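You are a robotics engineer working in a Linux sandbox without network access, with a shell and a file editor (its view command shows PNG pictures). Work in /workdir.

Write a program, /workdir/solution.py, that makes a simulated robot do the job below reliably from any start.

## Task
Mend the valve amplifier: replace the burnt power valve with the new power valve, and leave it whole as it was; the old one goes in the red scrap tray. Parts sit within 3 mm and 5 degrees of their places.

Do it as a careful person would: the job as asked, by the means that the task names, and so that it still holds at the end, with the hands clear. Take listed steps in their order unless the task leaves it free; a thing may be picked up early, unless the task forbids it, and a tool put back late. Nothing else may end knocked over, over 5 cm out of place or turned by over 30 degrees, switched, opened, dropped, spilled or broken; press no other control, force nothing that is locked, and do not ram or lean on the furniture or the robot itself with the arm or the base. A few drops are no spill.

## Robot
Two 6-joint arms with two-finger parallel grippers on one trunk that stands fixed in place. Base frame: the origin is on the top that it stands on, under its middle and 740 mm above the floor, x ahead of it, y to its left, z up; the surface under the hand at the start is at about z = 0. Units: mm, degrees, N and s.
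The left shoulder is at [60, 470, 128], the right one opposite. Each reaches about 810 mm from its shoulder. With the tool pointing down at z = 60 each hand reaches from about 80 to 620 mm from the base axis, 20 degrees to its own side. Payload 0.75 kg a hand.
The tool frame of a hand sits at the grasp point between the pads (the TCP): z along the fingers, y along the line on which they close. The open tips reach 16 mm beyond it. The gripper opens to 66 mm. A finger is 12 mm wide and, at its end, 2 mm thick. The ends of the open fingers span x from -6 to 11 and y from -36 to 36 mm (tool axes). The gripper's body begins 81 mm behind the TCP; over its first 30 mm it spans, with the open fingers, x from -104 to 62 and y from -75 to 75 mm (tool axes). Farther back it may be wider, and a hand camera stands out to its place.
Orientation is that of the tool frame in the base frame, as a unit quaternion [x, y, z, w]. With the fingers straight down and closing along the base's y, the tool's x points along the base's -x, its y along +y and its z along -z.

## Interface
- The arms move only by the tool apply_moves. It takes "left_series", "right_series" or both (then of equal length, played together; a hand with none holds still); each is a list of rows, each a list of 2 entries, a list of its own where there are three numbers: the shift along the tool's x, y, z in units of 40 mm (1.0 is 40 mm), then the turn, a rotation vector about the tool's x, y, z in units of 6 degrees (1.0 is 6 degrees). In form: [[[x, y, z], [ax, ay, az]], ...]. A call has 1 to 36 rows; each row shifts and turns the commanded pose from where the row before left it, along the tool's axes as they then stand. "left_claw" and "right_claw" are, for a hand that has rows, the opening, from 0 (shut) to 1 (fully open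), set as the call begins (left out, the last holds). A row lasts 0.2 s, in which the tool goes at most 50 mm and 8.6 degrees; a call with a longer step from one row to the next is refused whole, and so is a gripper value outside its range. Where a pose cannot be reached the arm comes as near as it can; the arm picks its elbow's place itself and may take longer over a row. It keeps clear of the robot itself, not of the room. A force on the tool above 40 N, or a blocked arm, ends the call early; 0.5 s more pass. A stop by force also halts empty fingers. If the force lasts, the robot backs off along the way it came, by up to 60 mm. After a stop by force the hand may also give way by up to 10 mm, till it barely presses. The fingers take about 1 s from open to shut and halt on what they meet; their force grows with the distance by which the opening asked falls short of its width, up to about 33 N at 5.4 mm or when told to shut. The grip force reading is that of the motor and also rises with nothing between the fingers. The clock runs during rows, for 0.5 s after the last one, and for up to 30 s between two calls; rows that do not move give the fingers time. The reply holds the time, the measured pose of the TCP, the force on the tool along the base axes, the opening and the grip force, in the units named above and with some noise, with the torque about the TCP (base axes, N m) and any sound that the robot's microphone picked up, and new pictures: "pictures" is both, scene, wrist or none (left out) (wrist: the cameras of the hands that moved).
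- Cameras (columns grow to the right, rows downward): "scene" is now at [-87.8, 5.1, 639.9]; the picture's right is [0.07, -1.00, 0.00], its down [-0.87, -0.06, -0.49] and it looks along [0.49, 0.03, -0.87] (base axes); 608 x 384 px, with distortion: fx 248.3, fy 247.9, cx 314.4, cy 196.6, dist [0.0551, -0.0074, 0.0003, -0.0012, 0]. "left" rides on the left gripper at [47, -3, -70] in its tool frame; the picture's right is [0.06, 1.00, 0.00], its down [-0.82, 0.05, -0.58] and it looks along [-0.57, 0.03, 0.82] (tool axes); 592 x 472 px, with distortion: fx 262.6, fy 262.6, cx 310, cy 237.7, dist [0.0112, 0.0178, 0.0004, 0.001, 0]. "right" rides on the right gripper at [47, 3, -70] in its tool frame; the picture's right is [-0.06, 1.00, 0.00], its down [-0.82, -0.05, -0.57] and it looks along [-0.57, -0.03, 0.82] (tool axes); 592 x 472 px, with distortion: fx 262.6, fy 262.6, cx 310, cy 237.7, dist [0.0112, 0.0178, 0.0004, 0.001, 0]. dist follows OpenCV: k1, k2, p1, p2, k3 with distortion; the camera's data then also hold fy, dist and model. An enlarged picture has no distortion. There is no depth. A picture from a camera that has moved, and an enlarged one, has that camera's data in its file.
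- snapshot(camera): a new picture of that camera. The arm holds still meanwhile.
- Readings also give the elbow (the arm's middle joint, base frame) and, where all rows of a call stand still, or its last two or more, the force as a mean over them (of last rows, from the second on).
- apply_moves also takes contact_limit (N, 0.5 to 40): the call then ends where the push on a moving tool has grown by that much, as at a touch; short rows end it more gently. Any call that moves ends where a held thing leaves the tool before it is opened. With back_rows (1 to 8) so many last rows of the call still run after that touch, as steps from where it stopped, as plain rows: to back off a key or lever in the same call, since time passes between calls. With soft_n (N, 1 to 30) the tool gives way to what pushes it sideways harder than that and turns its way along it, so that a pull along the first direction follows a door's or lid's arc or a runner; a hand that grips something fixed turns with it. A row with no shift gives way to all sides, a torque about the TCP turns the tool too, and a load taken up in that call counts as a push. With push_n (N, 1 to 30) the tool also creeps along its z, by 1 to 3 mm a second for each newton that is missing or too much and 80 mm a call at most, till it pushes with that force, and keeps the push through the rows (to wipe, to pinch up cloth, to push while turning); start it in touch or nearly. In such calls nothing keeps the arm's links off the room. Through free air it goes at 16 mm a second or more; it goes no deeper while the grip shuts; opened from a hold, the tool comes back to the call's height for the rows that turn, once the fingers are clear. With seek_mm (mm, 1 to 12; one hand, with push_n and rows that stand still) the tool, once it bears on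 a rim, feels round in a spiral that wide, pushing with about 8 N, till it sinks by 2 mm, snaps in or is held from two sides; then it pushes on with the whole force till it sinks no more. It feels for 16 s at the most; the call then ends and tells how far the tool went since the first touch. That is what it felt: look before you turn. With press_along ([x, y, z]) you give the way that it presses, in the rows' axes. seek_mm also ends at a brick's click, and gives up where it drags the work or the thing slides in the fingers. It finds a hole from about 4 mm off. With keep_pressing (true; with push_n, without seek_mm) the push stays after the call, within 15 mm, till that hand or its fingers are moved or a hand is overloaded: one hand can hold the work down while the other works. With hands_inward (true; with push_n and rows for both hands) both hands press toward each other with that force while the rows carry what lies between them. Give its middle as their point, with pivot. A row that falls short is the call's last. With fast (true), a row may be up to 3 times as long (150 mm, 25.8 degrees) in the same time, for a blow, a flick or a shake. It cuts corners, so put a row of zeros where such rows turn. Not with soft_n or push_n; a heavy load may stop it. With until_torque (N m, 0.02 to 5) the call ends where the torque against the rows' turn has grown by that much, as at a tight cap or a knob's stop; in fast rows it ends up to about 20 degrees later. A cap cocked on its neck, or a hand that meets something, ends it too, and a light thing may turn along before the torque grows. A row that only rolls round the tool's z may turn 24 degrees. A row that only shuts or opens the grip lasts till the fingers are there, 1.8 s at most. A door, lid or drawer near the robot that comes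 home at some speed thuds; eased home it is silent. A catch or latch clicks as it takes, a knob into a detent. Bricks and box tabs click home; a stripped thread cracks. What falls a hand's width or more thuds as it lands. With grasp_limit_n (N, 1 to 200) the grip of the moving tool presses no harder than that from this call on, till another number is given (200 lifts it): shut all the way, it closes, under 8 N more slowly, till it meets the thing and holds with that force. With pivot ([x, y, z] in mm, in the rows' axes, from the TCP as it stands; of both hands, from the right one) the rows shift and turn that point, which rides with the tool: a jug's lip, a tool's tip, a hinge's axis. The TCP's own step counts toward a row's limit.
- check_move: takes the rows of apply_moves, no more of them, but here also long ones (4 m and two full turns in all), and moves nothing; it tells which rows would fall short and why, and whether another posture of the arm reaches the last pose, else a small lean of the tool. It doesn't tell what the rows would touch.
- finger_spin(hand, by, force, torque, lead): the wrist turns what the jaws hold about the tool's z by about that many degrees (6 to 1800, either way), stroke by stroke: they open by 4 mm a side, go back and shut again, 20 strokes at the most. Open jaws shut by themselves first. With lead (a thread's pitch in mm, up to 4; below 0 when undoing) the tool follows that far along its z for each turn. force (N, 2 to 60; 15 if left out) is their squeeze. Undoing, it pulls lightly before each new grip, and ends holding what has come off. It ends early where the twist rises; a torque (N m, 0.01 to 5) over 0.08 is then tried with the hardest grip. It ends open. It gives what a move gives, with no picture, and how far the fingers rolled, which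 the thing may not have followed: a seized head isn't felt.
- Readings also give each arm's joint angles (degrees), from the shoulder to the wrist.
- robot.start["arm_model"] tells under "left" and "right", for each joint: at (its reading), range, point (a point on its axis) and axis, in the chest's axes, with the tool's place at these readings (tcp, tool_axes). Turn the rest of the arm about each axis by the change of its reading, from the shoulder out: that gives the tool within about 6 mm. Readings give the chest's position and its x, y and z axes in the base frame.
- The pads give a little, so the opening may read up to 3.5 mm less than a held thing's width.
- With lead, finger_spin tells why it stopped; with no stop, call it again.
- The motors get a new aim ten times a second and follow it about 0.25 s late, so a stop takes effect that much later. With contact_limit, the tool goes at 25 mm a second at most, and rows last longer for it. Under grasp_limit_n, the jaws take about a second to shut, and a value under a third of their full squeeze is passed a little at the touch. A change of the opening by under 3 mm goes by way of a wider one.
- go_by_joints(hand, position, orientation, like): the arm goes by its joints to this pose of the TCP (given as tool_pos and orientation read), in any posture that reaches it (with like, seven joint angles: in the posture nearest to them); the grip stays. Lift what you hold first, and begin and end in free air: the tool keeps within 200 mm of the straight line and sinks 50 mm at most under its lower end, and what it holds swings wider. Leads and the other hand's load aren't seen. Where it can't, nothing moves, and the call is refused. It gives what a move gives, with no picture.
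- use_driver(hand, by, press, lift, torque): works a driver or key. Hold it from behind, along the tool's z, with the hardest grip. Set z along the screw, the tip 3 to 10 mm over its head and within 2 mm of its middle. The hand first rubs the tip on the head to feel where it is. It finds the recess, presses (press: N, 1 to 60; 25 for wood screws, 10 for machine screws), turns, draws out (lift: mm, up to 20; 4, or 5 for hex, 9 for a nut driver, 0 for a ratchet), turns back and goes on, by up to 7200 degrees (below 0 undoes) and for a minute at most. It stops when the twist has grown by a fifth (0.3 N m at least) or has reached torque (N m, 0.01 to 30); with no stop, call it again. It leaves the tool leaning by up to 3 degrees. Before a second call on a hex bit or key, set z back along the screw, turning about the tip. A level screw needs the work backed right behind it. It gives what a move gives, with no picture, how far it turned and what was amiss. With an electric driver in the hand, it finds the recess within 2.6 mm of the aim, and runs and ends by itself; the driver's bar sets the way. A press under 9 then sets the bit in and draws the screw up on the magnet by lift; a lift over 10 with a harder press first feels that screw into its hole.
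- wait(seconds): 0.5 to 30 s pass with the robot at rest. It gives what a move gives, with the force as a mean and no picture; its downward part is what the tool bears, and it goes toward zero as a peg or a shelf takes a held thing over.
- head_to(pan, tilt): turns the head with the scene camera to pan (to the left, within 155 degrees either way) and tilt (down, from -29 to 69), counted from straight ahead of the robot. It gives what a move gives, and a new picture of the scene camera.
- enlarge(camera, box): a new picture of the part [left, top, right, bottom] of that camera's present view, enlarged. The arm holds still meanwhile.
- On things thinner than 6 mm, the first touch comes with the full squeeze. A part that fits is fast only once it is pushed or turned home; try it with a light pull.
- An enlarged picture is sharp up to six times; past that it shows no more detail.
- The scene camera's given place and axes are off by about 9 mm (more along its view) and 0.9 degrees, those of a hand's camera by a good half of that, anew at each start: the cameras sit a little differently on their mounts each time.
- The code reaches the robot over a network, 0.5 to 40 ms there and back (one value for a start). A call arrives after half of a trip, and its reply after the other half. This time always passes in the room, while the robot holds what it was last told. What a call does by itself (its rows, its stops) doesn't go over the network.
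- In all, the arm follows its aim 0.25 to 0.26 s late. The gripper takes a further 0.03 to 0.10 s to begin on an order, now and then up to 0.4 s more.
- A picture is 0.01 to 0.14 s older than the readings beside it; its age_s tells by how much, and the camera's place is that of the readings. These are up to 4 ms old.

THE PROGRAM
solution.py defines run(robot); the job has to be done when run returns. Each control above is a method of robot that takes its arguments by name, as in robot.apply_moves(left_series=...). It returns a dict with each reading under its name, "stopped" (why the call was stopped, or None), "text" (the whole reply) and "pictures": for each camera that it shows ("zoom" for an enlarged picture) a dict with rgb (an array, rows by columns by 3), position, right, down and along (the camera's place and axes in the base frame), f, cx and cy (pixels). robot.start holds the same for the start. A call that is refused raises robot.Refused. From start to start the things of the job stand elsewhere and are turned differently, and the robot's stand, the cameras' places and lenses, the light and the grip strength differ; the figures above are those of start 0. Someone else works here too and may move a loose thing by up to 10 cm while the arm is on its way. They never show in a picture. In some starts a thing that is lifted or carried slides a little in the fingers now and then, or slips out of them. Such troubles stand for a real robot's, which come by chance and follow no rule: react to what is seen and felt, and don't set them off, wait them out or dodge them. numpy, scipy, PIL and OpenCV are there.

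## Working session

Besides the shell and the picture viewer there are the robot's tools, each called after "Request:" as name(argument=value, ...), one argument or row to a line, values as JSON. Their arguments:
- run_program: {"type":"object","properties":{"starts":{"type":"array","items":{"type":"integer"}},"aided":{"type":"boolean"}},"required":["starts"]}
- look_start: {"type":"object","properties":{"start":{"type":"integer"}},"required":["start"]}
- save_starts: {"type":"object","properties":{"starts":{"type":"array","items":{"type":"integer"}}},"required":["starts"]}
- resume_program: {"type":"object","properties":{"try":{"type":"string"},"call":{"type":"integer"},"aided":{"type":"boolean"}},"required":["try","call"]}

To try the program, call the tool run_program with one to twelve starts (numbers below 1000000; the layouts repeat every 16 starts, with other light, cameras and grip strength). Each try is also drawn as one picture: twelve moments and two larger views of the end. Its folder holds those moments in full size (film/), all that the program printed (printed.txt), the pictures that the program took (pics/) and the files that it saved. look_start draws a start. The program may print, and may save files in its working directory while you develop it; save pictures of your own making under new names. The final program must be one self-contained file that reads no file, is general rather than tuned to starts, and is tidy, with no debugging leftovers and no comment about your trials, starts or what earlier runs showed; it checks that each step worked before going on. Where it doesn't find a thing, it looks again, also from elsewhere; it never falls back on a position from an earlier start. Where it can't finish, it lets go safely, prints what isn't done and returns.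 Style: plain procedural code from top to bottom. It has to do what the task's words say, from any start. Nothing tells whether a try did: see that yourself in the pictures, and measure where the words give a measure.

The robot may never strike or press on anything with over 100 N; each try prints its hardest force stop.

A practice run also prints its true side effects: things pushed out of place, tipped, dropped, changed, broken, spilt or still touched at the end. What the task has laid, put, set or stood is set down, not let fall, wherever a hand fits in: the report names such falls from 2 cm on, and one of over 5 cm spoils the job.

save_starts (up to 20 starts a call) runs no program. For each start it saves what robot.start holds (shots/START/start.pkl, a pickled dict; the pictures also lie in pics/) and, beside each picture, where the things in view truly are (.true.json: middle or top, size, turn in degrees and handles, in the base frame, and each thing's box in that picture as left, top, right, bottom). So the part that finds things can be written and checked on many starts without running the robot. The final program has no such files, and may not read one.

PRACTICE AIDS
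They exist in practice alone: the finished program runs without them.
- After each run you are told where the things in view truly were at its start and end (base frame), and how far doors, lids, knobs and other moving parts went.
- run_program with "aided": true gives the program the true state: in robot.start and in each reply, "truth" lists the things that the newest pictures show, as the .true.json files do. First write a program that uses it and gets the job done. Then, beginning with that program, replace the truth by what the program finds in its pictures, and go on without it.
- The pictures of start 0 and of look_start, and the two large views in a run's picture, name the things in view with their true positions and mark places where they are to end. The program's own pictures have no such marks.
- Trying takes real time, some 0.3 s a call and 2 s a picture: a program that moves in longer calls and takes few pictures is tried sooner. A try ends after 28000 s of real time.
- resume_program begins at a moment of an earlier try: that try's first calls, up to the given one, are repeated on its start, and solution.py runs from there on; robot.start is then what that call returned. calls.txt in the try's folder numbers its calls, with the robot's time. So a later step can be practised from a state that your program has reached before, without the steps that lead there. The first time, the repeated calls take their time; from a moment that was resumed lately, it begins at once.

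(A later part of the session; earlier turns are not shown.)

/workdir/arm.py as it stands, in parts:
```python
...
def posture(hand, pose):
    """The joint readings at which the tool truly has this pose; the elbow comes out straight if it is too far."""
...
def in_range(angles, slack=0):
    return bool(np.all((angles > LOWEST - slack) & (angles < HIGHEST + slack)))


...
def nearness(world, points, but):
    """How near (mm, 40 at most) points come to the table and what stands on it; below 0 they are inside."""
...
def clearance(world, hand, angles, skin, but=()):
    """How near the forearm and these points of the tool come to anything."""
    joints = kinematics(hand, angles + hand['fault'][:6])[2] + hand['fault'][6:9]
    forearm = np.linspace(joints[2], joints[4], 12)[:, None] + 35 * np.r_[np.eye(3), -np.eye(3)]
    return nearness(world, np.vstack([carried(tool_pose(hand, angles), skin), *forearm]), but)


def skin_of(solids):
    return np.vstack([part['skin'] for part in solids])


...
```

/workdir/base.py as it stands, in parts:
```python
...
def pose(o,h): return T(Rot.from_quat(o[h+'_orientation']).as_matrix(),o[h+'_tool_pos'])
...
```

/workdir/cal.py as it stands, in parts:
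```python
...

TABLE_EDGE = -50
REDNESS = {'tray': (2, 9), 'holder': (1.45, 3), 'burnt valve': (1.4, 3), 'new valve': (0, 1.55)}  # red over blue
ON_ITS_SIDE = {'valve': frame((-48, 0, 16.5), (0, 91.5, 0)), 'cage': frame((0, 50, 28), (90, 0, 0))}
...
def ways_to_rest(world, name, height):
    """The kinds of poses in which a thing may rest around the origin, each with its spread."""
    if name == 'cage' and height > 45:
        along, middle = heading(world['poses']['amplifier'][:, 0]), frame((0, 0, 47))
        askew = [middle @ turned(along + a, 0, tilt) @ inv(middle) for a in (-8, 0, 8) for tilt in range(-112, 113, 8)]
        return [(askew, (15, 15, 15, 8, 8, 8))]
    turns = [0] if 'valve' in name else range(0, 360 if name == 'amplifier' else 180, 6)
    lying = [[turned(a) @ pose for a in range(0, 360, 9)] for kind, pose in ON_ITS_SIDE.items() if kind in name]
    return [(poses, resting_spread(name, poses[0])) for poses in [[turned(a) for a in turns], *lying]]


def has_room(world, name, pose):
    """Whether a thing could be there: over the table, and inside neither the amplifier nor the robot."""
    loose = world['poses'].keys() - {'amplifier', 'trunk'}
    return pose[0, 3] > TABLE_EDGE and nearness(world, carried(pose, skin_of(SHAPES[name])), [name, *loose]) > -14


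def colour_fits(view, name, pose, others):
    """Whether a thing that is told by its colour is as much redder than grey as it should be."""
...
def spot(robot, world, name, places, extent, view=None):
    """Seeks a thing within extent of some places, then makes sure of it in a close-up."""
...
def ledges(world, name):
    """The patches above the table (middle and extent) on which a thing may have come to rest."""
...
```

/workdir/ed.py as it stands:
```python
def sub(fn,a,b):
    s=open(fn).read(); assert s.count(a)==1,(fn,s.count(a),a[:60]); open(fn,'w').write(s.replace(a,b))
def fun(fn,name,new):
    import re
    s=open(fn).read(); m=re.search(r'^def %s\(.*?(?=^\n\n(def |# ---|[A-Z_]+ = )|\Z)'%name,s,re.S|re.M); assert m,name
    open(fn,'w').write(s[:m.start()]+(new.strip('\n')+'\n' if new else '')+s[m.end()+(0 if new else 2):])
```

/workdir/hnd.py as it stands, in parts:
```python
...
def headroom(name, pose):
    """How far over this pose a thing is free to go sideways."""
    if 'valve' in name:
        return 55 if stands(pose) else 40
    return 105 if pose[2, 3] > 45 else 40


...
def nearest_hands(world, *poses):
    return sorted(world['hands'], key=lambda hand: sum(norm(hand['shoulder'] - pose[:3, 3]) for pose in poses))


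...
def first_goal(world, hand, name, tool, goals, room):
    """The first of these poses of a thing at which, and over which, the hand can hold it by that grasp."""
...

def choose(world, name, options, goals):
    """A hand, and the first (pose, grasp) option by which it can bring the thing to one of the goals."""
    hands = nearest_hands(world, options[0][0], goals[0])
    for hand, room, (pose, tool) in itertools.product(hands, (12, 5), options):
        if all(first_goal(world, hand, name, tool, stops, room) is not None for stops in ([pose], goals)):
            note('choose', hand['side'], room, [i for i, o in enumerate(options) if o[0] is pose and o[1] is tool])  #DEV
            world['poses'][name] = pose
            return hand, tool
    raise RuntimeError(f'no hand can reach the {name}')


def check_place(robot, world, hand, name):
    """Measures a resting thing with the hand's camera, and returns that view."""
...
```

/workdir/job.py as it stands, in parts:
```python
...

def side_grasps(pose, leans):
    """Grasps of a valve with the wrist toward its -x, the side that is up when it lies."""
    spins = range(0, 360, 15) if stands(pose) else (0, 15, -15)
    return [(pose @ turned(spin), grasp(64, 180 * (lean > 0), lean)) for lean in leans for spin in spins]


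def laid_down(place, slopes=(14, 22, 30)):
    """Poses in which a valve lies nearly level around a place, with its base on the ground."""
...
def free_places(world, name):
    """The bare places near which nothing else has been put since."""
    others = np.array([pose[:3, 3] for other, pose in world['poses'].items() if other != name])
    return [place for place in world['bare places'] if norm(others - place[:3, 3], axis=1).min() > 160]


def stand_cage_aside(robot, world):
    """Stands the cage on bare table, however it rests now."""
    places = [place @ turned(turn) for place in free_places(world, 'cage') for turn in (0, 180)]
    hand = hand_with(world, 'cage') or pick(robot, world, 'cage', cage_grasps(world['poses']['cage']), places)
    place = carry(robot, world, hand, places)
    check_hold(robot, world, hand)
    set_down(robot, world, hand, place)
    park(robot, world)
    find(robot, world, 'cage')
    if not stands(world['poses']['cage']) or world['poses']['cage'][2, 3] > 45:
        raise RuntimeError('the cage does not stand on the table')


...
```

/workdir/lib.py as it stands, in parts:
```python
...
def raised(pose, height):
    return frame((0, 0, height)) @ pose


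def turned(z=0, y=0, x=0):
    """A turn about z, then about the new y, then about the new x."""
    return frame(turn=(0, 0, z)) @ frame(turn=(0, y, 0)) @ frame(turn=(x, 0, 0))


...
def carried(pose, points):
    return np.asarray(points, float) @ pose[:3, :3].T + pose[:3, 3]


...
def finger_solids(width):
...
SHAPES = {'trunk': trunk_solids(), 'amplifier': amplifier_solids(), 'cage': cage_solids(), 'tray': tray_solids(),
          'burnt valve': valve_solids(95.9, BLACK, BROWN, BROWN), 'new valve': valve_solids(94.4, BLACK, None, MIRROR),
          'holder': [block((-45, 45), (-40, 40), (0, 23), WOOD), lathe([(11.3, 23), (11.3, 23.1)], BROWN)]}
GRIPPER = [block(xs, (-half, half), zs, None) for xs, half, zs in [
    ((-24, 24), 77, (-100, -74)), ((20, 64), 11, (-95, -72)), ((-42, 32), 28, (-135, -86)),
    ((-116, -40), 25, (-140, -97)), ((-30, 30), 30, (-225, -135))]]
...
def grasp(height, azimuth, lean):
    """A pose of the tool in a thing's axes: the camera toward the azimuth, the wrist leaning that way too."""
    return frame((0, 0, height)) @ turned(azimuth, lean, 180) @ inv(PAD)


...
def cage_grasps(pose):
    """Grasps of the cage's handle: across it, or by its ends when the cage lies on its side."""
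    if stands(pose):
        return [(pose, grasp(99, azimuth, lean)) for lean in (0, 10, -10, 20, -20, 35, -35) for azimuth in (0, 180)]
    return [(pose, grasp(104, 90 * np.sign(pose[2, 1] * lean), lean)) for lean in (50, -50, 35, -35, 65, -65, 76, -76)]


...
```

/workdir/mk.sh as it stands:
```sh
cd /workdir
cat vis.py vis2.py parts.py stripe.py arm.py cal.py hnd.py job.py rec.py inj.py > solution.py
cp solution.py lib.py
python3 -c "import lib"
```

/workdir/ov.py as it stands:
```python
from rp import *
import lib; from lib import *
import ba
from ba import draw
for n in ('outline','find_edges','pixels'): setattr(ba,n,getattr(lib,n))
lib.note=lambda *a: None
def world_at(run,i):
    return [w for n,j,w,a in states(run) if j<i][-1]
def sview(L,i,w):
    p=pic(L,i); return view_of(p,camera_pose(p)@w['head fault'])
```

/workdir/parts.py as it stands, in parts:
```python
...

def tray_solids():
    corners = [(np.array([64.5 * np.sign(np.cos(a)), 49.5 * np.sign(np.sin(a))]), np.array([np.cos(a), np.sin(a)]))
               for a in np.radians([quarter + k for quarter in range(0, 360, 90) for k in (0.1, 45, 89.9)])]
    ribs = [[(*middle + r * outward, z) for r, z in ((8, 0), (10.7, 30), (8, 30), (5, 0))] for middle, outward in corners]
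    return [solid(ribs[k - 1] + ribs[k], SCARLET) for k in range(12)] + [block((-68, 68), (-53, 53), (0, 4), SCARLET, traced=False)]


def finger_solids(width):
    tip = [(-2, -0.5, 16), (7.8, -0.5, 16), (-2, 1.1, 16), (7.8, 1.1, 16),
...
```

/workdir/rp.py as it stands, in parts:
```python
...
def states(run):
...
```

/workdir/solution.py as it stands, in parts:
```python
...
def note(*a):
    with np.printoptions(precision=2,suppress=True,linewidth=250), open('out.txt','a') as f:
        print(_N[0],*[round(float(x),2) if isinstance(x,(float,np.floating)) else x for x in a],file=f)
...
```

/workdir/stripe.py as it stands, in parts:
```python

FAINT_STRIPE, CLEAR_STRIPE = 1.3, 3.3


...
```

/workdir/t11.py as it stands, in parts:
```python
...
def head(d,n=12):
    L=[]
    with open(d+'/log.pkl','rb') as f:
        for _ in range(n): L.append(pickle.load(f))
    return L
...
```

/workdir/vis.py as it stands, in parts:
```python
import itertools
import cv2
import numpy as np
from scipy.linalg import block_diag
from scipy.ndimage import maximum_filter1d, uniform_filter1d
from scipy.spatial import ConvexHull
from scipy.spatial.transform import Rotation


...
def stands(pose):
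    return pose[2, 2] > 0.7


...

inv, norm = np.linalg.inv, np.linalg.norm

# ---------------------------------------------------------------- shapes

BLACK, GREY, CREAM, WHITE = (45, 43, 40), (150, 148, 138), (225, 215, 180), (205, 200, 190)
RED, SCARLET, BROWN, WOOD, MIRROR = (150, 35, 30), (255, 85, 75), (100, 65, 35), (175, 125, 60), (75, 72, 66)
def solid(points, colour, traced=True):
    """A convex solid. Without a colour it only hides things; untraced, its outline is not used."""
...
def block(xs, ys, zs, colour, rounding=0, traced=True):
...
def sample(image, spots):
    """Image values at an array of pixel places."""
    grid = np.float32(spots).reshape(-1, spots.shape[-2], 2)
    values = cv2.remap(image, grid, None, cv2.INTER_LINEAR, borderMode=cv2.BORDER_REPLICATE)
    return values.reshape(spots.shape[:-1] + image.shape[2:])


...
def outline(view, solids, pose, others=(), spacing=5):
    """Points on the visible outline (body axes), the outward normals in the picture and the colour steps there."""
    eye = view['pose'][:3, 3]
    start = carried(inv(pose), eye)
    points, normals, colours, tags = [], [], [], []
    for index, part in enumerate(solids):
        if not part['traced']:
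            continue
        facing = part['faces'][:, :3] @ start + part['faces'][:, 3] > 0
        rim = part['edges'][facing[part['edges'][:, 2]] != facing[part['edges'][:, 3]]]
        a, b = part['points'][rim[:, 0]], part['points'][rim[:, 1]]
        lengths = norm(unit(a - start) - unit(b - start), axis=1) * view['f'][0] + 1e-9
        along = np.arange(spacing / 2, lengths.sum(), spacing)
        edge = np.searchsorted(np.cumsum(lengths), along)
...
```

View /workdir/v/m.png

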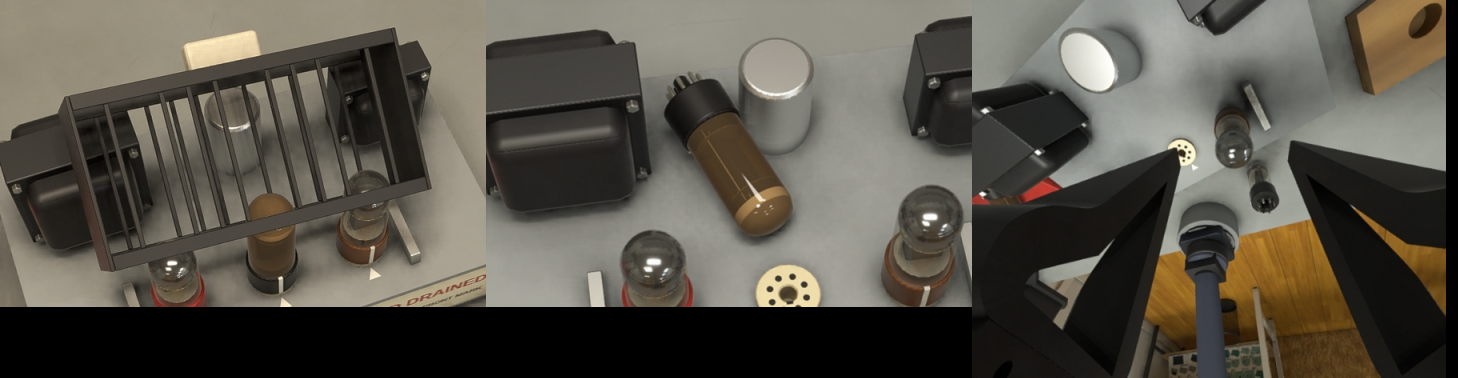

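```bash
cd /workdir && python3 - <<'E'
from ed import *
sub('cal.py',"""    return pose[0, 3] > TABLE_EDGE and nearness(world, carried(pose, skin_of(SHAPES[name])), [name, *loose]) > -14
""","""    middles = carried(pose, [part['middle'] for part in SHAPES[name]])
    return pose[0, 3] > TABLE_EDGE and nearness(world, middles, [name, *loose]) > -8
""")
E
sh mk.sh; cat > t12.py <<'E'
from ov import *
w=[w for n,j,w,a in states('015_start0')][-1]; name='cage'
for h in w['hands']:
  for (p,t) in cage_grasps(w['poses'][name]):
    sk=skin_of(finger_solids(62)+GRIPPER); sk=sk[sk[:,2]<0]; a=posture(h,p@t); b=posture(h,raised(p@t,105))
    print(int(in_range(a)),int(in_range(b)),round(clearance(w,h,a,sk,[name])),end=' | ')
  print()
w=[w for n,j,w,a in states('015_start3')][-1]; name='burnt valve'; h=w['hands'][0]
for H in (64,78):
 for op in (48,38):
  sk=skin_of(finger_solids(op)+GRIPPER); sk=sk[sk[:,2]<0]; print(H,op,end=': ')
  for lean in (75,-75,60,-60,45,-45):
    o=[]
    for spin in (0,15,-15):
        t=w['poses'][name]@turned(spin)@grasp(H,180*(lean>0),lean); a=posture(h,t); o.append(round(clearance(w,h,a,sk,[name])) if in_range(a) else 'x')
    print(*o,end=' | ')
  print()
E
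python3 t12.py
```

```text
1 0 40 | 1 0 40 | 1 0 40 | 1 0 40 | 1 0 40 | 1 0 40 | 1 0 40 | 1 0 40 | 
0 0 40 | 0 0 40 | 0 0 40 | 0 0 40 | 1 0 40 | 1 0 40 | 1 0 40 | 1 0 40 | 
64 48: -4 -8 -3 | -7 -8 -6 | 0 -10 -6 | 1 -8 -4 | -9 -8 -12 | -7 -10 -12 | 
64 38: -4 -5 -4 | -7 -6 -7 | 2 -5 -6 | 1 -6 -4 | -9 -7 -10 | -9 -6 -11 | 
78 48: 3 -6 3 | 4 -3 5 | -7 -6 -9 | -6 -6 -7 | -8 -12 x | -12 -9 x | 
78 38: 4 -5 3 | 5 -3 3 | -7 -6 -11 | -6 -4 -6 | -12 -8 x | -13 -6 x | 
```

```bash
cd /workdir && python3 - <<'E'
from ed import *
sub('hnd.py',"return 105 if pose[2, 3] > 45 else 40","return max(60, 167 - pose[2, 3]) if pose[2, 3] > ON_CHASSIS else 40")
fun('hnd.py','choose','''
def choose(world, name, options, goals):
    """A hand, and the first (pose, grasp) option by which it can bring the thing to one of the goals."""
    near, far = nearest_hands(world, options[0][0], goals[0])
    for hand, room in ((near, 12), (near, 5), (far, 12), (far, 5), (near, 2), (far, 2)):
        for pose, tool in options:
            if all(first_goal(world, hand, name, tool, stops, room) is not None for stops in ([pose], goals)):
                note('choose', hand['side'], room, [i for i, o in enumerate(options) if o[0] is pose and o[1] is tool])  #DEV
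                world['poses'][name] = pose
                return hand, tool
    raise RuntimeError(f'no hand can reach the {name}')
''')
fun('job.py','side_grasps','''
def side_grasps(pose, leans):
    """Grasps of a valve with the wrist toward its -x, the side that is up when it lies."""
    heights, spins = ([64], range(0, 360, 15)) if stands(pose) else ([64, 77], [0, 15, -15])
    return [(pose @ turned(spin), grasp(height, 180 * (lean > 0), lean))
            for height in heights for lean in leans for spin in spins]
''')
sub('cal.py',"height > 45","height > ON_CHASSIS")
sub('cal.py',"TABLE_EDGE = -50\n","TABLE_EDGE = -50  # x behind which only the floor shows\nON_CHASSIS = 45  # a thing whose foot is higher than this rests on the amplifier\n")
s=open('job.py').read().replace("[2, 3] > 45","[2, 3] > ON_CHASSIS"); open('job.py','w').write(s)
s=open('vis.py').read(); s='\n'.join(l for l in s.split('\n') if not l.endswith('#DEV')); open('vis.py','w').write(s)
sub('vis.py',"points, normals, colours, tags = [], [], [], []\n    for index, part in enumerate(solids):","points, normals, colours = [], [], []\n    for part in solids:")
E
cat > fin.sh <<'E'
cd /workdir
cat head.py vis.py vis2.py parts.py stripe.py arm.py cal.py hnd.py job.py | grep -v '#DEV$' > solution.py
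cp solution.py final.py
python3 -c "import final"
E
cat > head.py <<'E'
"""Replaces the burnt power valve of a valve amplifier.

The cage comes off, the burnt valve is laid in the scrap tray, the new valve is plugged in with its stripe toward the
arrow on the chassis, and the cage goes back on. Things are found by fitting the outlines of their shapes to the
pictures; the amplifier serves as the reference against which the cameras and the arms are corrected.
Lengths are in mm, angles in degrees, and poses are 4 x 4 matrices.
"""
E
sh fin.sh; wc solution.py; awk 'length>120 {print FILENAME": "FNR": "$0}' solution.py; python3 -m pyflakes solution.py; python3 -m pycodestyle --max-line-length=120 solution.py 2>&1 | grep -v E501 | head; python3 - <<'E'
import re
s=open('/workdir/solution.py').read()
for n in set(re.findall(r'^def (\w+)',s,re.M))|set(re.findall(r'\b[A-Z][A-Z_]+\b',s)):
    if len(re.findall(r'\b'+n+r'\b',s))<2: print('once',n)
for m in re.finditer(r'(\n+)(def |# ---)',s):
    if len(m.group(1))!=3: print(len(m.group(1)),repr(s[m.start()-25:m.end()+12]))
E
```

```text
 1326  8485 66529 solution.py
solution.py: 346:     ribs = [[(*middle + r * outward, z) for r, z in ((8, 0), (10.7, 30), (8, 30), (5, 0))] for middle, outward in corners]
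solution.py: 347:     return [solid(ribs[k - 1] + ribs[k], SCARLET) for k in range(12)] + [block((-68, 68), (-53, 53), (0, 4), SCARLET, traced=False)]
solution.py: 762:             if match[0] > (0.45 if name == 'tray' else 0.52) and colour_fits(close, name, pose, others) and has_room(world, name, pose):
solution.py: 780:     return [(carried(world['poses'][under], middle), extent) for under, middle, extent in patches if under in world['poses']]
solution.py: 796:         if any(spot(robot, world, name, [place], extent) for place, extent in ledges(world, name) + [(t, 105) for t in tiles]):
solution.py: 802:     """Poses on bare table for a thing up to the cage's size: near the start pose, little turned, off the named things."""
solution.py: 818:         least = np.min([sample(room, (grid + x * pose[:3, 0] - points[0])[..., 1::-1] / 10) for x in (-70, 0, 70)], 0).ravel()
python3.13: No module named pycodestyle
once run
once INTER_LINEAR
once BORDER_REPLICATE
2 '------------------- poses\n\ndef frame(positi'
2 'inalg.inv, np.linalg.norm\n\n# ---------------'
2 'itting shapes to pictures\n\ndef camera_pose('
2 'each in its own axes (mm)\n\ndef cage_solids('
2 '------- what stands where\n\ndef pose_of(worl'
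2 '----------------- looking\n\ndef around(solid'
2 '----------- getting ready\n\ndef new_hand(rob'
2 '----------------- the job\n\ndef cage_grasps('
python3.13: No module named pyflakes
```

```bash
cd /workdir && python3 - <<'E'
from ed import *
fun('parts.py','tray_solids','''
def tray_solids():
    angles = np.radians([quarter + k for quarter in range(0, 360, 90) for k in (0.1, 45, 89.9)])
    ribs = [[(*np.sign(outward) * (64.5, 49.5) + r * outward, z) for r, z in ((8, 0), (10.7, 30), (8, 30), (5, 0))]
            for outward in np.c_[np.cos(angles), np.sin(angles)]]
    walls = [solid(ribs[k - 1] + ribs[k], SCARLET) for k in range(len(ribs))]
    return walls + [block((-68, 68), (-53, 53), (0, 4), SCARLET, traced=False)]
''')
sub('cal.py',"""            if match[0] > (0.45 if name == 'tray' else 0.52) and colour_fits(close, name, pose, others) and has_room(world, name, pose):
""","""            enough = 0.45 if name == 'tray' else 0.52
            if match[0] > enough and colour_fits(close, name, pose, others) and has_room(world, name, pose):
""")
sub('cal.py',"""    return [(carried(world['poses'][under], middle), extent) for under, middle, extent in patches if under in world['poses']]
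""","""    return [(carried(world['poses'][under], middle), extent)
            for under, middle, extent in patches if under in world['poses']]
""")
sub('cal.py',"""        if any(spot(robot, world, name, [place], extent) for place, extent in ledges(world, name) + [(t, 105) for t in tiles]):
""","""        patches = ledges(world, name) + [(tile, 105) for tile in tiles]
        if any(spot(robot, world, name, [place], extent) for place, extent in patches):
""")
sub('cal.py',"Poses on bare table for a thing up to the cage's size: near the start pose, little turned, off the named things.","Poses on bare table with room for the cage: near the start pose, little turned, away from the named things.")
sub('cal.py',"""        least = np.min([sample(room, (grid + x * pose[:3, 0] - points[0])[..., 1::-1] / 10) for x in (-70, 0, 70)], 0).ravel()
""","""        cells = [(grid + x * pose[:3, 0] - points[0])[..., 1::-1] / 10 for x in (-70, 0, 70)]
        least = np.min([sample(room, cell) for cell in cells], 0).ravel()
""")
sub('job.py',"""    return [place for place in world['bare places'] if norm(others - place[:3, 3], axis=1).min() > 160]
""","""    places = [place for place in world['bare places'] if norm(others - place[:3, 3], axis=1).min() > 160]
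    if not places:
        raise RuntimeError('there is no bare place on the table')
    return places
""")
sub('vis.py',"\n\ninv, norm = np.linalg.inv, np.linalg.norm\n","\n")
sub('vis.py',"import Rotation\n","import Rotation\n".replace("\n","\n"))
sub('vis.py',"import numpy as np\n","import numpy as np\nfrom numpy.linalg import inv, norm\n")
sub('vis.py',"import itertools\n","import itertools\n\n")
sub('stripe.py',"\nFAINT_STRIPE, CLEAR","\n\n# ---------------------------------------------------------------- the new valve's stripe\n\nFAINT_STRIPE, CLEAR")
E
sh mk.sh; sh fin.sh; awk 'length>120 {print FILENAME": "FNR": "$0}' solution.py; grep -n "note\|tru(\|_pk\|open(" solution.py; python3 - <<'E'
import ast,builtins,final
t=ast.parse(open('/workdir/solution.py').read())
for f in [n for n in t.body if isinstance(n,ast.FunctionDef)]:
    st={n.id for n in ast.walk(f) if isinstance(n,ast.Name) and isinstance(n.ctx,ast.Store)}|{a.arg for a in ast.walk(f) if isinstance(a,ast.arg)}
    ld={n.id for n in ast.walk(f) if isinstance(n,ast.Name) and isinstance(n.ctx,ast.Load)}
    un=st-ld-{'_'}; miss={n for n in ld-st if not hasattr(final,n) and not hasattr(builtins,n)}
    if un or miss: print(f.name,un,miss)
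E
```

```text
attempt set() {'trouble'}
```

Request:
run_program(
  starts=[34,35,36,37,38,39,40,41],
)

```text
start 34: the program ran to its end; ended at 397 s after 171 calls; force stops 0; side effects: none; picture: runs/016_start34/film.png
truly, at the start (base frame, mm): grey valve amplifier middle [238.0, -41.0, 67.0], turned -90.0 degrees; red driver valve middle [193.0, 19.0, 90.0], turned -90.0 degrees; new power valve middle [107.0, 38.0, 46.0], turned 133.0 degrees; brown rectifier valve middle [193.0, -101.0, 94.0], turned -90.0 degrees; black valve cage middle [193.0, -41.0, 118.0], turned -90.0 degrees; burnt power valve middle [193.0, -41.0, 98.0], turned -90.0 degrees; red scrap tray top [70.0, 229.0, 4.0], turned -59.0 degrees; wooden valve holder middle [123.0, -308.0, 12.0], turned -121.0 degrees; red scrap tray middle [70.0, 229.0, 15.0], turned -59.0 degrees; blue polishing cloth middle [472.0, 388.0, 1.0], its own corners [[344.0, 519.0, 2.0], [339.0, 270.0, 1.0], [592.0, 262.0, 1.0], [596.0, 512.0, 1.0]], 100% lying open; red t-shirt middle [512.0, -473.0, 44.0], its own corners (two of the hem, then the upper outer ends) [[418.0, -480.0, 3.0], [522.0, -454.0, 2.0], [431.0, -601.0, 12.0], [443.0, -413.0, 1.0]], the middle of its top edge [622.0, -505.0, 5.0], 12% lying open
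truly, at the end (base frame, mm): grey valve amplifier middle [238.0, -41.0, 67.0], turned -90.0 degrees; red driver valve middle [193.0, 19.0, 90.0], turned -90.0 degrees; new power valve middle [193.0, -41.0, 98.0], turned -91.0 degrees; brown rectifier valve middle [193.0, -101.0, 94.0], turned -90.0 degrees; black valve cage middle [193.0, -41.0, 118.0], turned -91.0 degrees; burnt power valve middle [69.0, 227.0, 20.0], turned -12.0 degrees; red scrap tray top [70.0, 229.0, 4.0], turned -59.0 degrees; red t-shirt middle [512.0, -473.0, 44.0], its own corners (two of the hem, then the upper outer ends) [[418.0, -480.0, 3.0], [522.0, -454.0, 2.0], [431.0, -601.0, 12.0], [443.0, -413.0, 1.0]], the middle of its top edge [622.0, -505.0, 5.0], 12% lying open; blue polishing cloth middle [472.0, 388.0, 1.0], its own corners [[344.0, 519.0, 2.0], [339.0, 270.0, 1.0], [592.0, 262.0, 1.0], [596.0, 512.0, 1.0]], 100% lying open; wooden valve holder middle [123.0, -308.0, 12.0], turned -121.0 degrees; red scrap tray middle [70.0, 229.0, 15.0], turned -59.0 degrees

start 35: the program ran to its end; ended at 411 s after 185 calls; force stops 0; side effects: none; picture: runs/016_start35/film.png
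truly, at the start (base frame, mm): grey valve amplifier middle [207.0, -16.0, 67.0], turned -81.0 degrees; red driver valve middle [153.0, 37.0, 90.0], turned -81.0 degrees; new power valve middle [257.0, -341.0, 46.0], turned -107.0 degrees; brown rectifier valve middle [171.0, -82.0, 94.0], turned -81.0 degrees; black valve cage middle [162.0, -23.0, 118.0], turned -81.0 degrees; burnt power valve middle [162.0, -23.0, 98.0], turned -81.0 degrees; red scrap tray top [166.0, 254.0, 4.0], turned -111.0 degrees; wooden valve holder middle [153.0, -258.0, 12.0], turned -90.0 degrees; red t-shirt middle [512.0, -423.0, 44.0], its own corners (two of the hem, then the upper outer ends) [[418.0, -430.0, 3.0], [522.0, -404.0, 2.0], [431.0, -551.0, 12.0], [443.0, -363.0, 1.0]], the middle of its top edge [622.0, -455.0, 5.0], 12% lying open; red scrap tray middle [166.0, 254.0, 15.0], turned -111.0 degrees
truly, at the end (base frame, mm): grey valve amplifier middle [207.0, -16.0, 67.0], turned -81.0 degrees; red driver valve middle [153.0, 37.0, 90.0], turned -81.0 degrees; new power valve middle [162.0, -23.0, 98.0], turned -81.0 degrees; brown rectifier valve middle [171.0, -82.0, 94.0], turned -81.0 degrees; black valve cage middle [162.0, -23.0, 118.0], turned -81.0 degrees; burnt power valve middle [153.0, 257.0, 19.0], turned -25.0 degrees; red scrap tray top [166.0, 254.0, 4.0], turned -111.0 degrees; red t-shirt middle [512.0, -423.0, 44.0], its own corners (two of the hem, then the upper outer ends) [[418.0, -430.0, 3.0], [522.0, -404.0, 2.0], [431.0, -551.0, 12.0], [443.0, -363.0, 1.0]], the middle of its top edge [622.0, -455.0, 5.0], 12% lying open; blue polishing cloth middle [472.0, 438.0, 1.0], its own corners [[344.0, 569.0, 2.0], [339.0, 320.0, 1.0], [592.0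, 312.0, 1.0], [596.0, 562.0, 1.0]], 100% lying open; wooden valve holder middle [153.0, -258.0, 12.0], turned -90.0 degrees; red scrap tray middle [166.0, 254.0, 15.0], turned -111.0 degrees
Trouble while trying to take the cage off: the cage slipped out of the fingers

start 36: the program ran to its end; ended at 393 s after 173 calls; force stops 0; side effects: none; picture: runs/016_start36/film.png
truly, at the start (base frame, mm): grey valve amplifier middle [208.0, -29.0, 67.0], turned -79.0 degrees; red driver valve middle [152.0, 21.0, 90.0], turned -79.0 degrees; new power valve middle [15.0, -295.0, 46.0], turned -86.0 degrees; brown rectifier valve middle [175.0, -97.0, 94.0], turned -79.0 degrees; black valve cage middle [164.0, -38.0, 118.0], turned -79.0 degrees; burnt power valve middle [164.0, -38.0, 98.0], turned -79.0 degrees; red scrap tray top [161.0, 247.0, 4.0], turned -60.0 degrees; red t-shirt middle [512.0, -423.0, 44.0], its own corners (two of the hem, then the upper outer ends) [[418.0, -430.0, 3.0], [522.0, -404.0, 2.0], [431.0, -551.0, 12.0], [443.0, -363.0, 1.0]], the middle of its top edge [622.0, -455.0, 5.0], 12% lying open; wooden valve holder middle [185.0, -280.0, 12.0], turned -75.0 degrees; red scrap tray middle [161.0, 247.0, 15.0], turned -60.0 degrees; blue polishing cloth middle [472.0, 438.0, 1.0], its own corners [[344.0, 569.0, 2.0], [339.0, 320.0, 1.0], [592.0, 312.0, 1.0], [596.0, 562.0, 1.0]], 100% lying open
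truly, at the end (base frame, mm): grey valve amplifier middle [208.0, -29.0, 67.0], turned -79.0 degrees; red driver valve middle [152.0, 21.0, 90.0], turned -79.0 degrees; new power valve middle [164.0, -38.0, 98.0], turned -79.0 degrees; brown rectifier valve middle [175.0, -97.0, 94.0], turned -79.0 degrees; black valve cage middle [164.0, -38.0, 118.0], turned -79.0 degrees; burnt power valve middle [164.0, 251.0, 20.0], turned 60.0 degrees; red scrap tray top [161.0, 247.0, 4.0], turned -60.0 degrees; red t-shirt middle [512.0, -423.0, 44.0], its own corners (two of the hem, then the upper outer ends) [[418.0, -430.0, 3.0], [522.0, -404.0, 2.0], [431.0, -551.0, 12.0], [443.0, -363.0, 1.0]], the middle of its top edge [622.0, -455.0, 5.0], 12% lying open; blue polishing cloth middle [472.0, 438.0, 1.0], its own corners [[344.0, 569.0, 2.0], [339.0, 320.0, 1.0], [592.0, 312.0, 1.0], [596.0, 562.0, 1.0]], 100% lying open; wooden valve holder middle [185.0, -280.0, 12.0], turned -75.0 degrees; red scrap tray middle [161.0, 247.0, 15.0], turned -60.0 degrees

start 37: the program ran to its end; ended at 409 s after 177 calls; force stops 0; side effects: none; picture: runs/016_start37/film.png
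truly, at the start (base frame, mm): grey valve amplifier middle [166.0, -5.0, 67.0], turned -91.0 degrees; red driver valve middle [122.0, 55.0, 90.0], turned -91.0 degrees; new power valve middle [201.0, -281.0, 46.0], turned -38.0 degrees; brown rectifier valve middle [120.0, -65.0, 94.0], turned -91.0 degrees; black valve cage middle [121.0, -5.0, 118.0], turned -91.0 degrees; burnt power valve middle [121.0, -5.0, 98.0], turned -91.0 degrees; red scrap tray top [83.0, 259.0, 4.0], turned -102.0 degrees; wooden valve holder middle [108.0, -268.0, 12.0], turned -118.0 degrees; red scrap tray middle [83.0, 259.0, 15.0], turned -102.0 degrees; blue polishing cloth middle [472.0, 438.0, 1.0], its own corners [[344.0, 569.0, 2.0], [339.0, 320.0, 1.0], [592.0, 312.0, 1.0], [596.0, 562.0, 1.0]], 100% lying open
truly, at the end (base frame, mm): grey valve amplifier middle [166.0, -5.0, 67.0], turned -91.0 degrees; red driver valve middle [122.0, 55.0, 90.0], turned -91.0 degrees; new power valve middle [121.0, -5.0, 98.0], turned -91.0 degrees; brown rectifier valve middle [120.0, -65.0, 94.0], turned -91.0 degrees; black valve cage middle [121.0, -5.0, 118.0], turned -91.0 degrees; burnt power valve middle [81.0, 261.0, 19.0], turned 128.0 degrees; red scrap tray top [83.0, 259.0, 4.0], turned -102.0 degrees; red t-shirt middle [512.0, -423.0, 44.0], its own corners (two of the hem, then the upper outer ends) [[418.0, -430.0, 3.0], [522.0, -404.0, 2.0], [431.0, -551.0, 12.0], [443.0, -363.0, 1.0]], the middle of its top edge [622.0, -455.0, 5.0], 12% lying open; blue polishing cloth middle [472.0, 438.0, 1.0], its own corners [[344.0, 569.0, 2.0], [339.0, 320.0, 1.0], [592.0, 312.0, 1.0], [596.0, 562.0, 1.0]], 100% lying open; wooden valve holder middle [108.0, -268.0,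 12.0], turned -118.0 degrees; red scrap tray middle [83.0, 259.0, 15.0], turned -102.0 degrees

start 38: the program ran to its end; ended at 426 s after 187 calls; force stops 0; side effects: none; picture: runs/016_start38/film.png
truly, at the start (base frame, mm): grey valve amplifier middle [206.0, -16.0, 67.0], turned -96.0 degrees; red driver valve middle [168.0, 49.0, 90.0], turned -96.0 degrees; new power valve middle [35.0, -203.0, 46.0], turned 125.0 degrees; brown rectifier valve middle [155.0, -71.0, 94.0], turned -96.0 degrees; black valve cage middle [161.0, -11.0, 118.0], turned -96.0 degrees; burnt power valve middle [161.0, -11.0, 98.0], turned -96.0 degrees; red scrap tray top [121.0, 245.0, 4.0], turned -96.0 degrees; wooden valve holder middle [127.0, -269.0, 12.0], turned -76.0 degrees; red scrap tray middle [121.0, 245.0, 15.0], turned -96.0 degrees; red t-shirt middle [512.0, -423.0, 44.0], its own corners (two of the hem, then the upper outer ends) [[418.0, -430.0, 3.0], [522.0, -404.0, 2.0], [431.0, -551.0, 12.0], [443.0, -363.0, 1.0]], the middle of its top edge [622.0, -455.0, 5.0], 12% lying open
truly, at the end (base frame, mm): grey valve amplifier middle [206.0, -16.0, 67.0], turned -96.0 degrees; red driver valve middle [168.0, 49.0, 90.0], turned -96.0 degrees; new power valve middle [161.0, -11.0, 98.0], turned -97.0 degrees; brown rectifier valve middle [155.0, -71.0, 94.0], turned -96.0 degrees; black valve cage middle [161.0, -11.0, 118.0], turned -97.0 degrees; burnt power valve middle [125.0, 241.0, 20.0], turned 149.0 degrees; red scrap tray top [121.0, 245.0, 4.0], turned -96.0 degrees; red t-shirt middle [512.0, -423.0, 44.0], its own corners (two of the hem, then the upper outer ends) [[418.0, -430.0, 3.0], [522.0, -404.0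, 2.0], [431.0, -551.0, 12.0], [443.0, -363.0, 1.0]], the middle of its top edge [622.0, -455.0, 5.0], 12% lying open; blue polishing cloth middle [472.0, 438.0, 1.0], its own corners [[344.0, 569.0, 2.0], [339.0, 320.0, 1.0], [592.0, 312.0, 1.0], [596.0, 562.0, 1.0]], 100% lying open; wooden valve holder middle [127.0, -269.0, 12.0], turned -76.0 degrees; red scrap tray middle [121.0, 245.0, 15.0], turned -96.0 degrees
Trouble while trying to take the cage off: the cage slipped out of the fingers

start 39: the program ran to its end; ended at 386 s after 160 calls; force stops 0; side effects: none; picture: runs/016_start39/film.png
truly, at the start (base frame, mm): grey valve amplifier middle [256.0, -116.0, 67.0], turned -98.0 degrees; red driver valve middle [220.0, -50.0, 90.0], turned -98.0 degrees; new power valve middle [262.0, -434.0, 46.0], turned -31.0 degrees; brown rectifier valve middle [203.0, -169.0, 94.0], turned -98.0 degrees; black valve cage middle [211.0, -110.0, 118.0], turned -98.0 degrees; burnt power valve middle [211.0, -110.0, 98.0], turned -98.0 degrees; red scrap tray top [120.0, 151.0, 4.0], turned -82.0 degrees; blue polishing cloth middle [472.0, 338.0, 1.0], its own corners [[344.0, 469.0, 2.0], [339.0, 220.0, 1.0], [592.0, 212.0, 1.0], [596.0, 462.0, 1.0]], 100% lying open; red t-shirt middle [512.0, -523.0, 44.0], its own corners (two of the hem, then the upper outer ends) [[418.0, -530.0, 3.0], [522.0, -504.0, 2.0], [431.0, -651.0, 12.0], [443.0, -463.0, 1.0]], the middle of its top edge [622.0, -555.0, 5.0], 12% lying open; wooden valve holder middle [181.0, -364.0, 12.0], turned -91.0 degrees
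truly, at the end (base frame, mm): grey valve amplifier middle [256.0, -116.0, 67.0], turned -98.0 degrees; red driver valve middle [220.0, -50.0, 90.0], turned -98.0 degrees; new power valve middle [211.0, -110.0, 98.0], turned -98.0 degrees; brown rectifier valve middle [203.0, -169.0, 94.0], turned -98.0 degrees; black valve cage middle [211.0, -110.0, 118.0], turned -98.0 degrees; burnt power valve middle [120.0, 150.0, 20.0], turned -170.0 degrees; red scrap tray top [120.0, 151.0, 4.0], turned -82.0 degrees; wooden valve holder middle [181.0, -364.0, 12.0], turned -91.0 degrees; blue polishing cloth middle [472.0, 338.0, 1.0], its own corners [[344.0, 469.0, 2.0], [339.0, 220.0, 1.0], [592.0, 212.0, 1.0], [596.0, 462.0, 1.0]], 100% lying open; red t-shirt middle [512.0, -523.0, 44.0], its own corners (two of the hem, then the upper outer ends) [[418.0, -530.0, 3.0], [522.0, -504.0, 2.0], [431.0, -651.0, 12.0], [443.0, -463.0, 1.0]], the middle of its top edge [622.0, -555.0, 5.0], 12% lying open; red scrap tray middle [120.0, 151.0, 15.0], turned -82.0 degrees

start 40: the program ran to its end; ended at 382 s after 166 calls; force stops 0; side effects: none; picture: runs/016_start40/film.png
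truly, at the start (base frame, mm): grey valve amplifier middle [264.0, -23.0, 67.0], turned -71.0 degrees; red driver valve middle [202.0, 19.0, 90.0], turned -71.0 degrees; new power valve middle [190.0, -319.0, 46.0], turned 6.0 degrees; brown rectifier valve middle [241.0, -94.0, 94.0], turned -71.0 degrees; black valve cage middle [222.0, -38.0, 118.0], turned -71.0 degrees; burnt power valve middle [222.0, -38.0, 98.0], turned -71.0 degrees; red scrap tray top [69.0, 250.0, 4.0], turned -78.0 degrees; blue polishing cloth middle [472.0, 438.0, 1.0], its own corners [[344.0, 569.0, 2.0], [339.0, 320.0, 1.0], [592.0, 312.0, 1.0], [596.0, 562.0, 1.0]], 100% lying open; wooden valve holder middle [120.0, -265.0, 12.0], turned -88.0 degrees; red t-shirt middle [512.0, -423.0, 44.0], its own corners (two of the hem, then the upper outer ends) [[418.0, -430.0, 3.0], [522.0, -404.0, 2.0], [431.0, -551.0, 12.0], [443.0, -363.0, 1.0]], the middle of its top edge [622.0, -455.0, 5.0], 12% lying open
truly, at the end (base frame, mm): grey valve amplifier middle [264.0, -23.0, 67.0], turned -71.0 degrees; red driver valve middle [202.0, 19.0, 90.0], turned -71.0 degrees; new power valve middle [222.0, -38.0, 98.0], turned -71.0 degrees; brown rectifier valve middle [241.0, -94.0, 94.0], turned -71.0 degrees; black valve cage middle [222.0, -38.0, 118.0], turned -71.0 degrees; burnt power valve middle [73.0, 254.0, 20.0], turned 72.0 degrees; red scrap tray top [69.0, 250.0, 4.0], turned -78.0 degrees; red t-shirt middle [512.0, -423.0, 44.0], its own corners (two of the hem, then the upper outer ends) [[418.0, -430.0, 3.0], [522.0, -404.0, 2.0], [431.0, -551.0, 12.0], [443.0, -363.0, 1.0]], the middle of its top edge [622.0, -455.0, 5.0], 12% lying open; blue polishing cloth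 middle [472.0, 438.0, 1.0], its own corners [[344.0, 569.0, 2.0], [339.0, 320.0, 1.0], [592.0, 312.0, 1.0], [596.0, 562.0, 1.0]], 100% lying open; wooden valve holder middle [120.0, -265.0, 12.0], turned -88.0 degrees; red scrap tray middle [69.0, 250.0, 15.0], turned -78.0 degrees

start 41: the program ran to its end; ended at 405 s after 176 calls; force stops 0; side effects: none; picture: runs/016_start41/film.png
truly, at the start (base frame, mm): grey valve amplifier middle [236.0, -8.0, 67.0], turned -86.0 degrees; red driver valve middle [187.0, 49.0, 90.0], turned -86.0 degrees; new power valve middle [285.0, -231.0, 46.0], turned -45.0 degrees; brown rectifier valve middle [196.0, -71.0, 94.0], turned -86.0 degrees; black valve cage middle [191.0, -11.0, 118.0], turned -86.0 degrees; burnt power valve middle [191.0, -11.0, 98.0], turned -86.0 degrees; red scrap tray top [65.0, 282.0, 4.0], turned -108.0 degrees; red t-shirt middle [512.0, -422.0, 44.0], its own corners (two of the hem, then the upper outer ends) [[418.0, -430.0, 3.0], [522.0, -404.0, 2.0], [431.0, -551.0, 12.0], [443.0, -363.0, 1.0]], the middle of its top edge [622.0, -454.0, 5.0], 12% lying open; red scrap tray middle [65.0, 282.0, 15.0], turned -108.0 degrees; blue polishing cloth middle [472.0, 438.0, 1.0], its own corners [[344.0, 569.0, 2.0], [339.0, 320.0, 1.0], [592.0, 313.0, 1.0], [596.0, 562.0, 1.0]], 100% lying open
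truly, at the end (base frame, mm): grey valve amplifier middle [236.0, -8.0, 67.0], turned -86.0 degrees; red driver valve middle [187.0, 49.0, 90.0], turned -86.0 degrees; new power valve middle [191.0, -11.0, 98.0], turned -86.0 degrees; brown rectifier valve middle [196.0, -71.0, 94.0], turned -86.0 degrees; black valve cage middle [191.0, -11.0, 118.0], turned -86.0 degrees; burnt power valve middle [53.0, 287.0, 19.0], turned -14.0 degrees; red scrap tray top [65.0, 283.0, 4.0], turned -108.0 degrees; red t-shirt middle [512.0, -422.0, 44.0], its own corners (two of the hem, then the upper outer ends) [[418.0, -430.0, 3.0], [522.0, -404.0, 2.0], [431.0, -551.0, 12.0], [443.0, -363.0, 1.0]], the middle of its top edge [622.0, -454.0, 5.0], 12% lying open; blue polishing cloth middle [472.0, 438.0, 1.0], its own corners [[344.0, 569.0, 2.0], [339.0, 320.0, 1.0], [592.0, 313.0, 1.0], [596.0, 562.0, 1.0]], 100% lying open; wooden valve holder middle [85.0, -275.0, 12.0], turned -90.0 degrees; red scrap tray middle [65.0, 283.0, 15.0], turned -108.0 degrees
```

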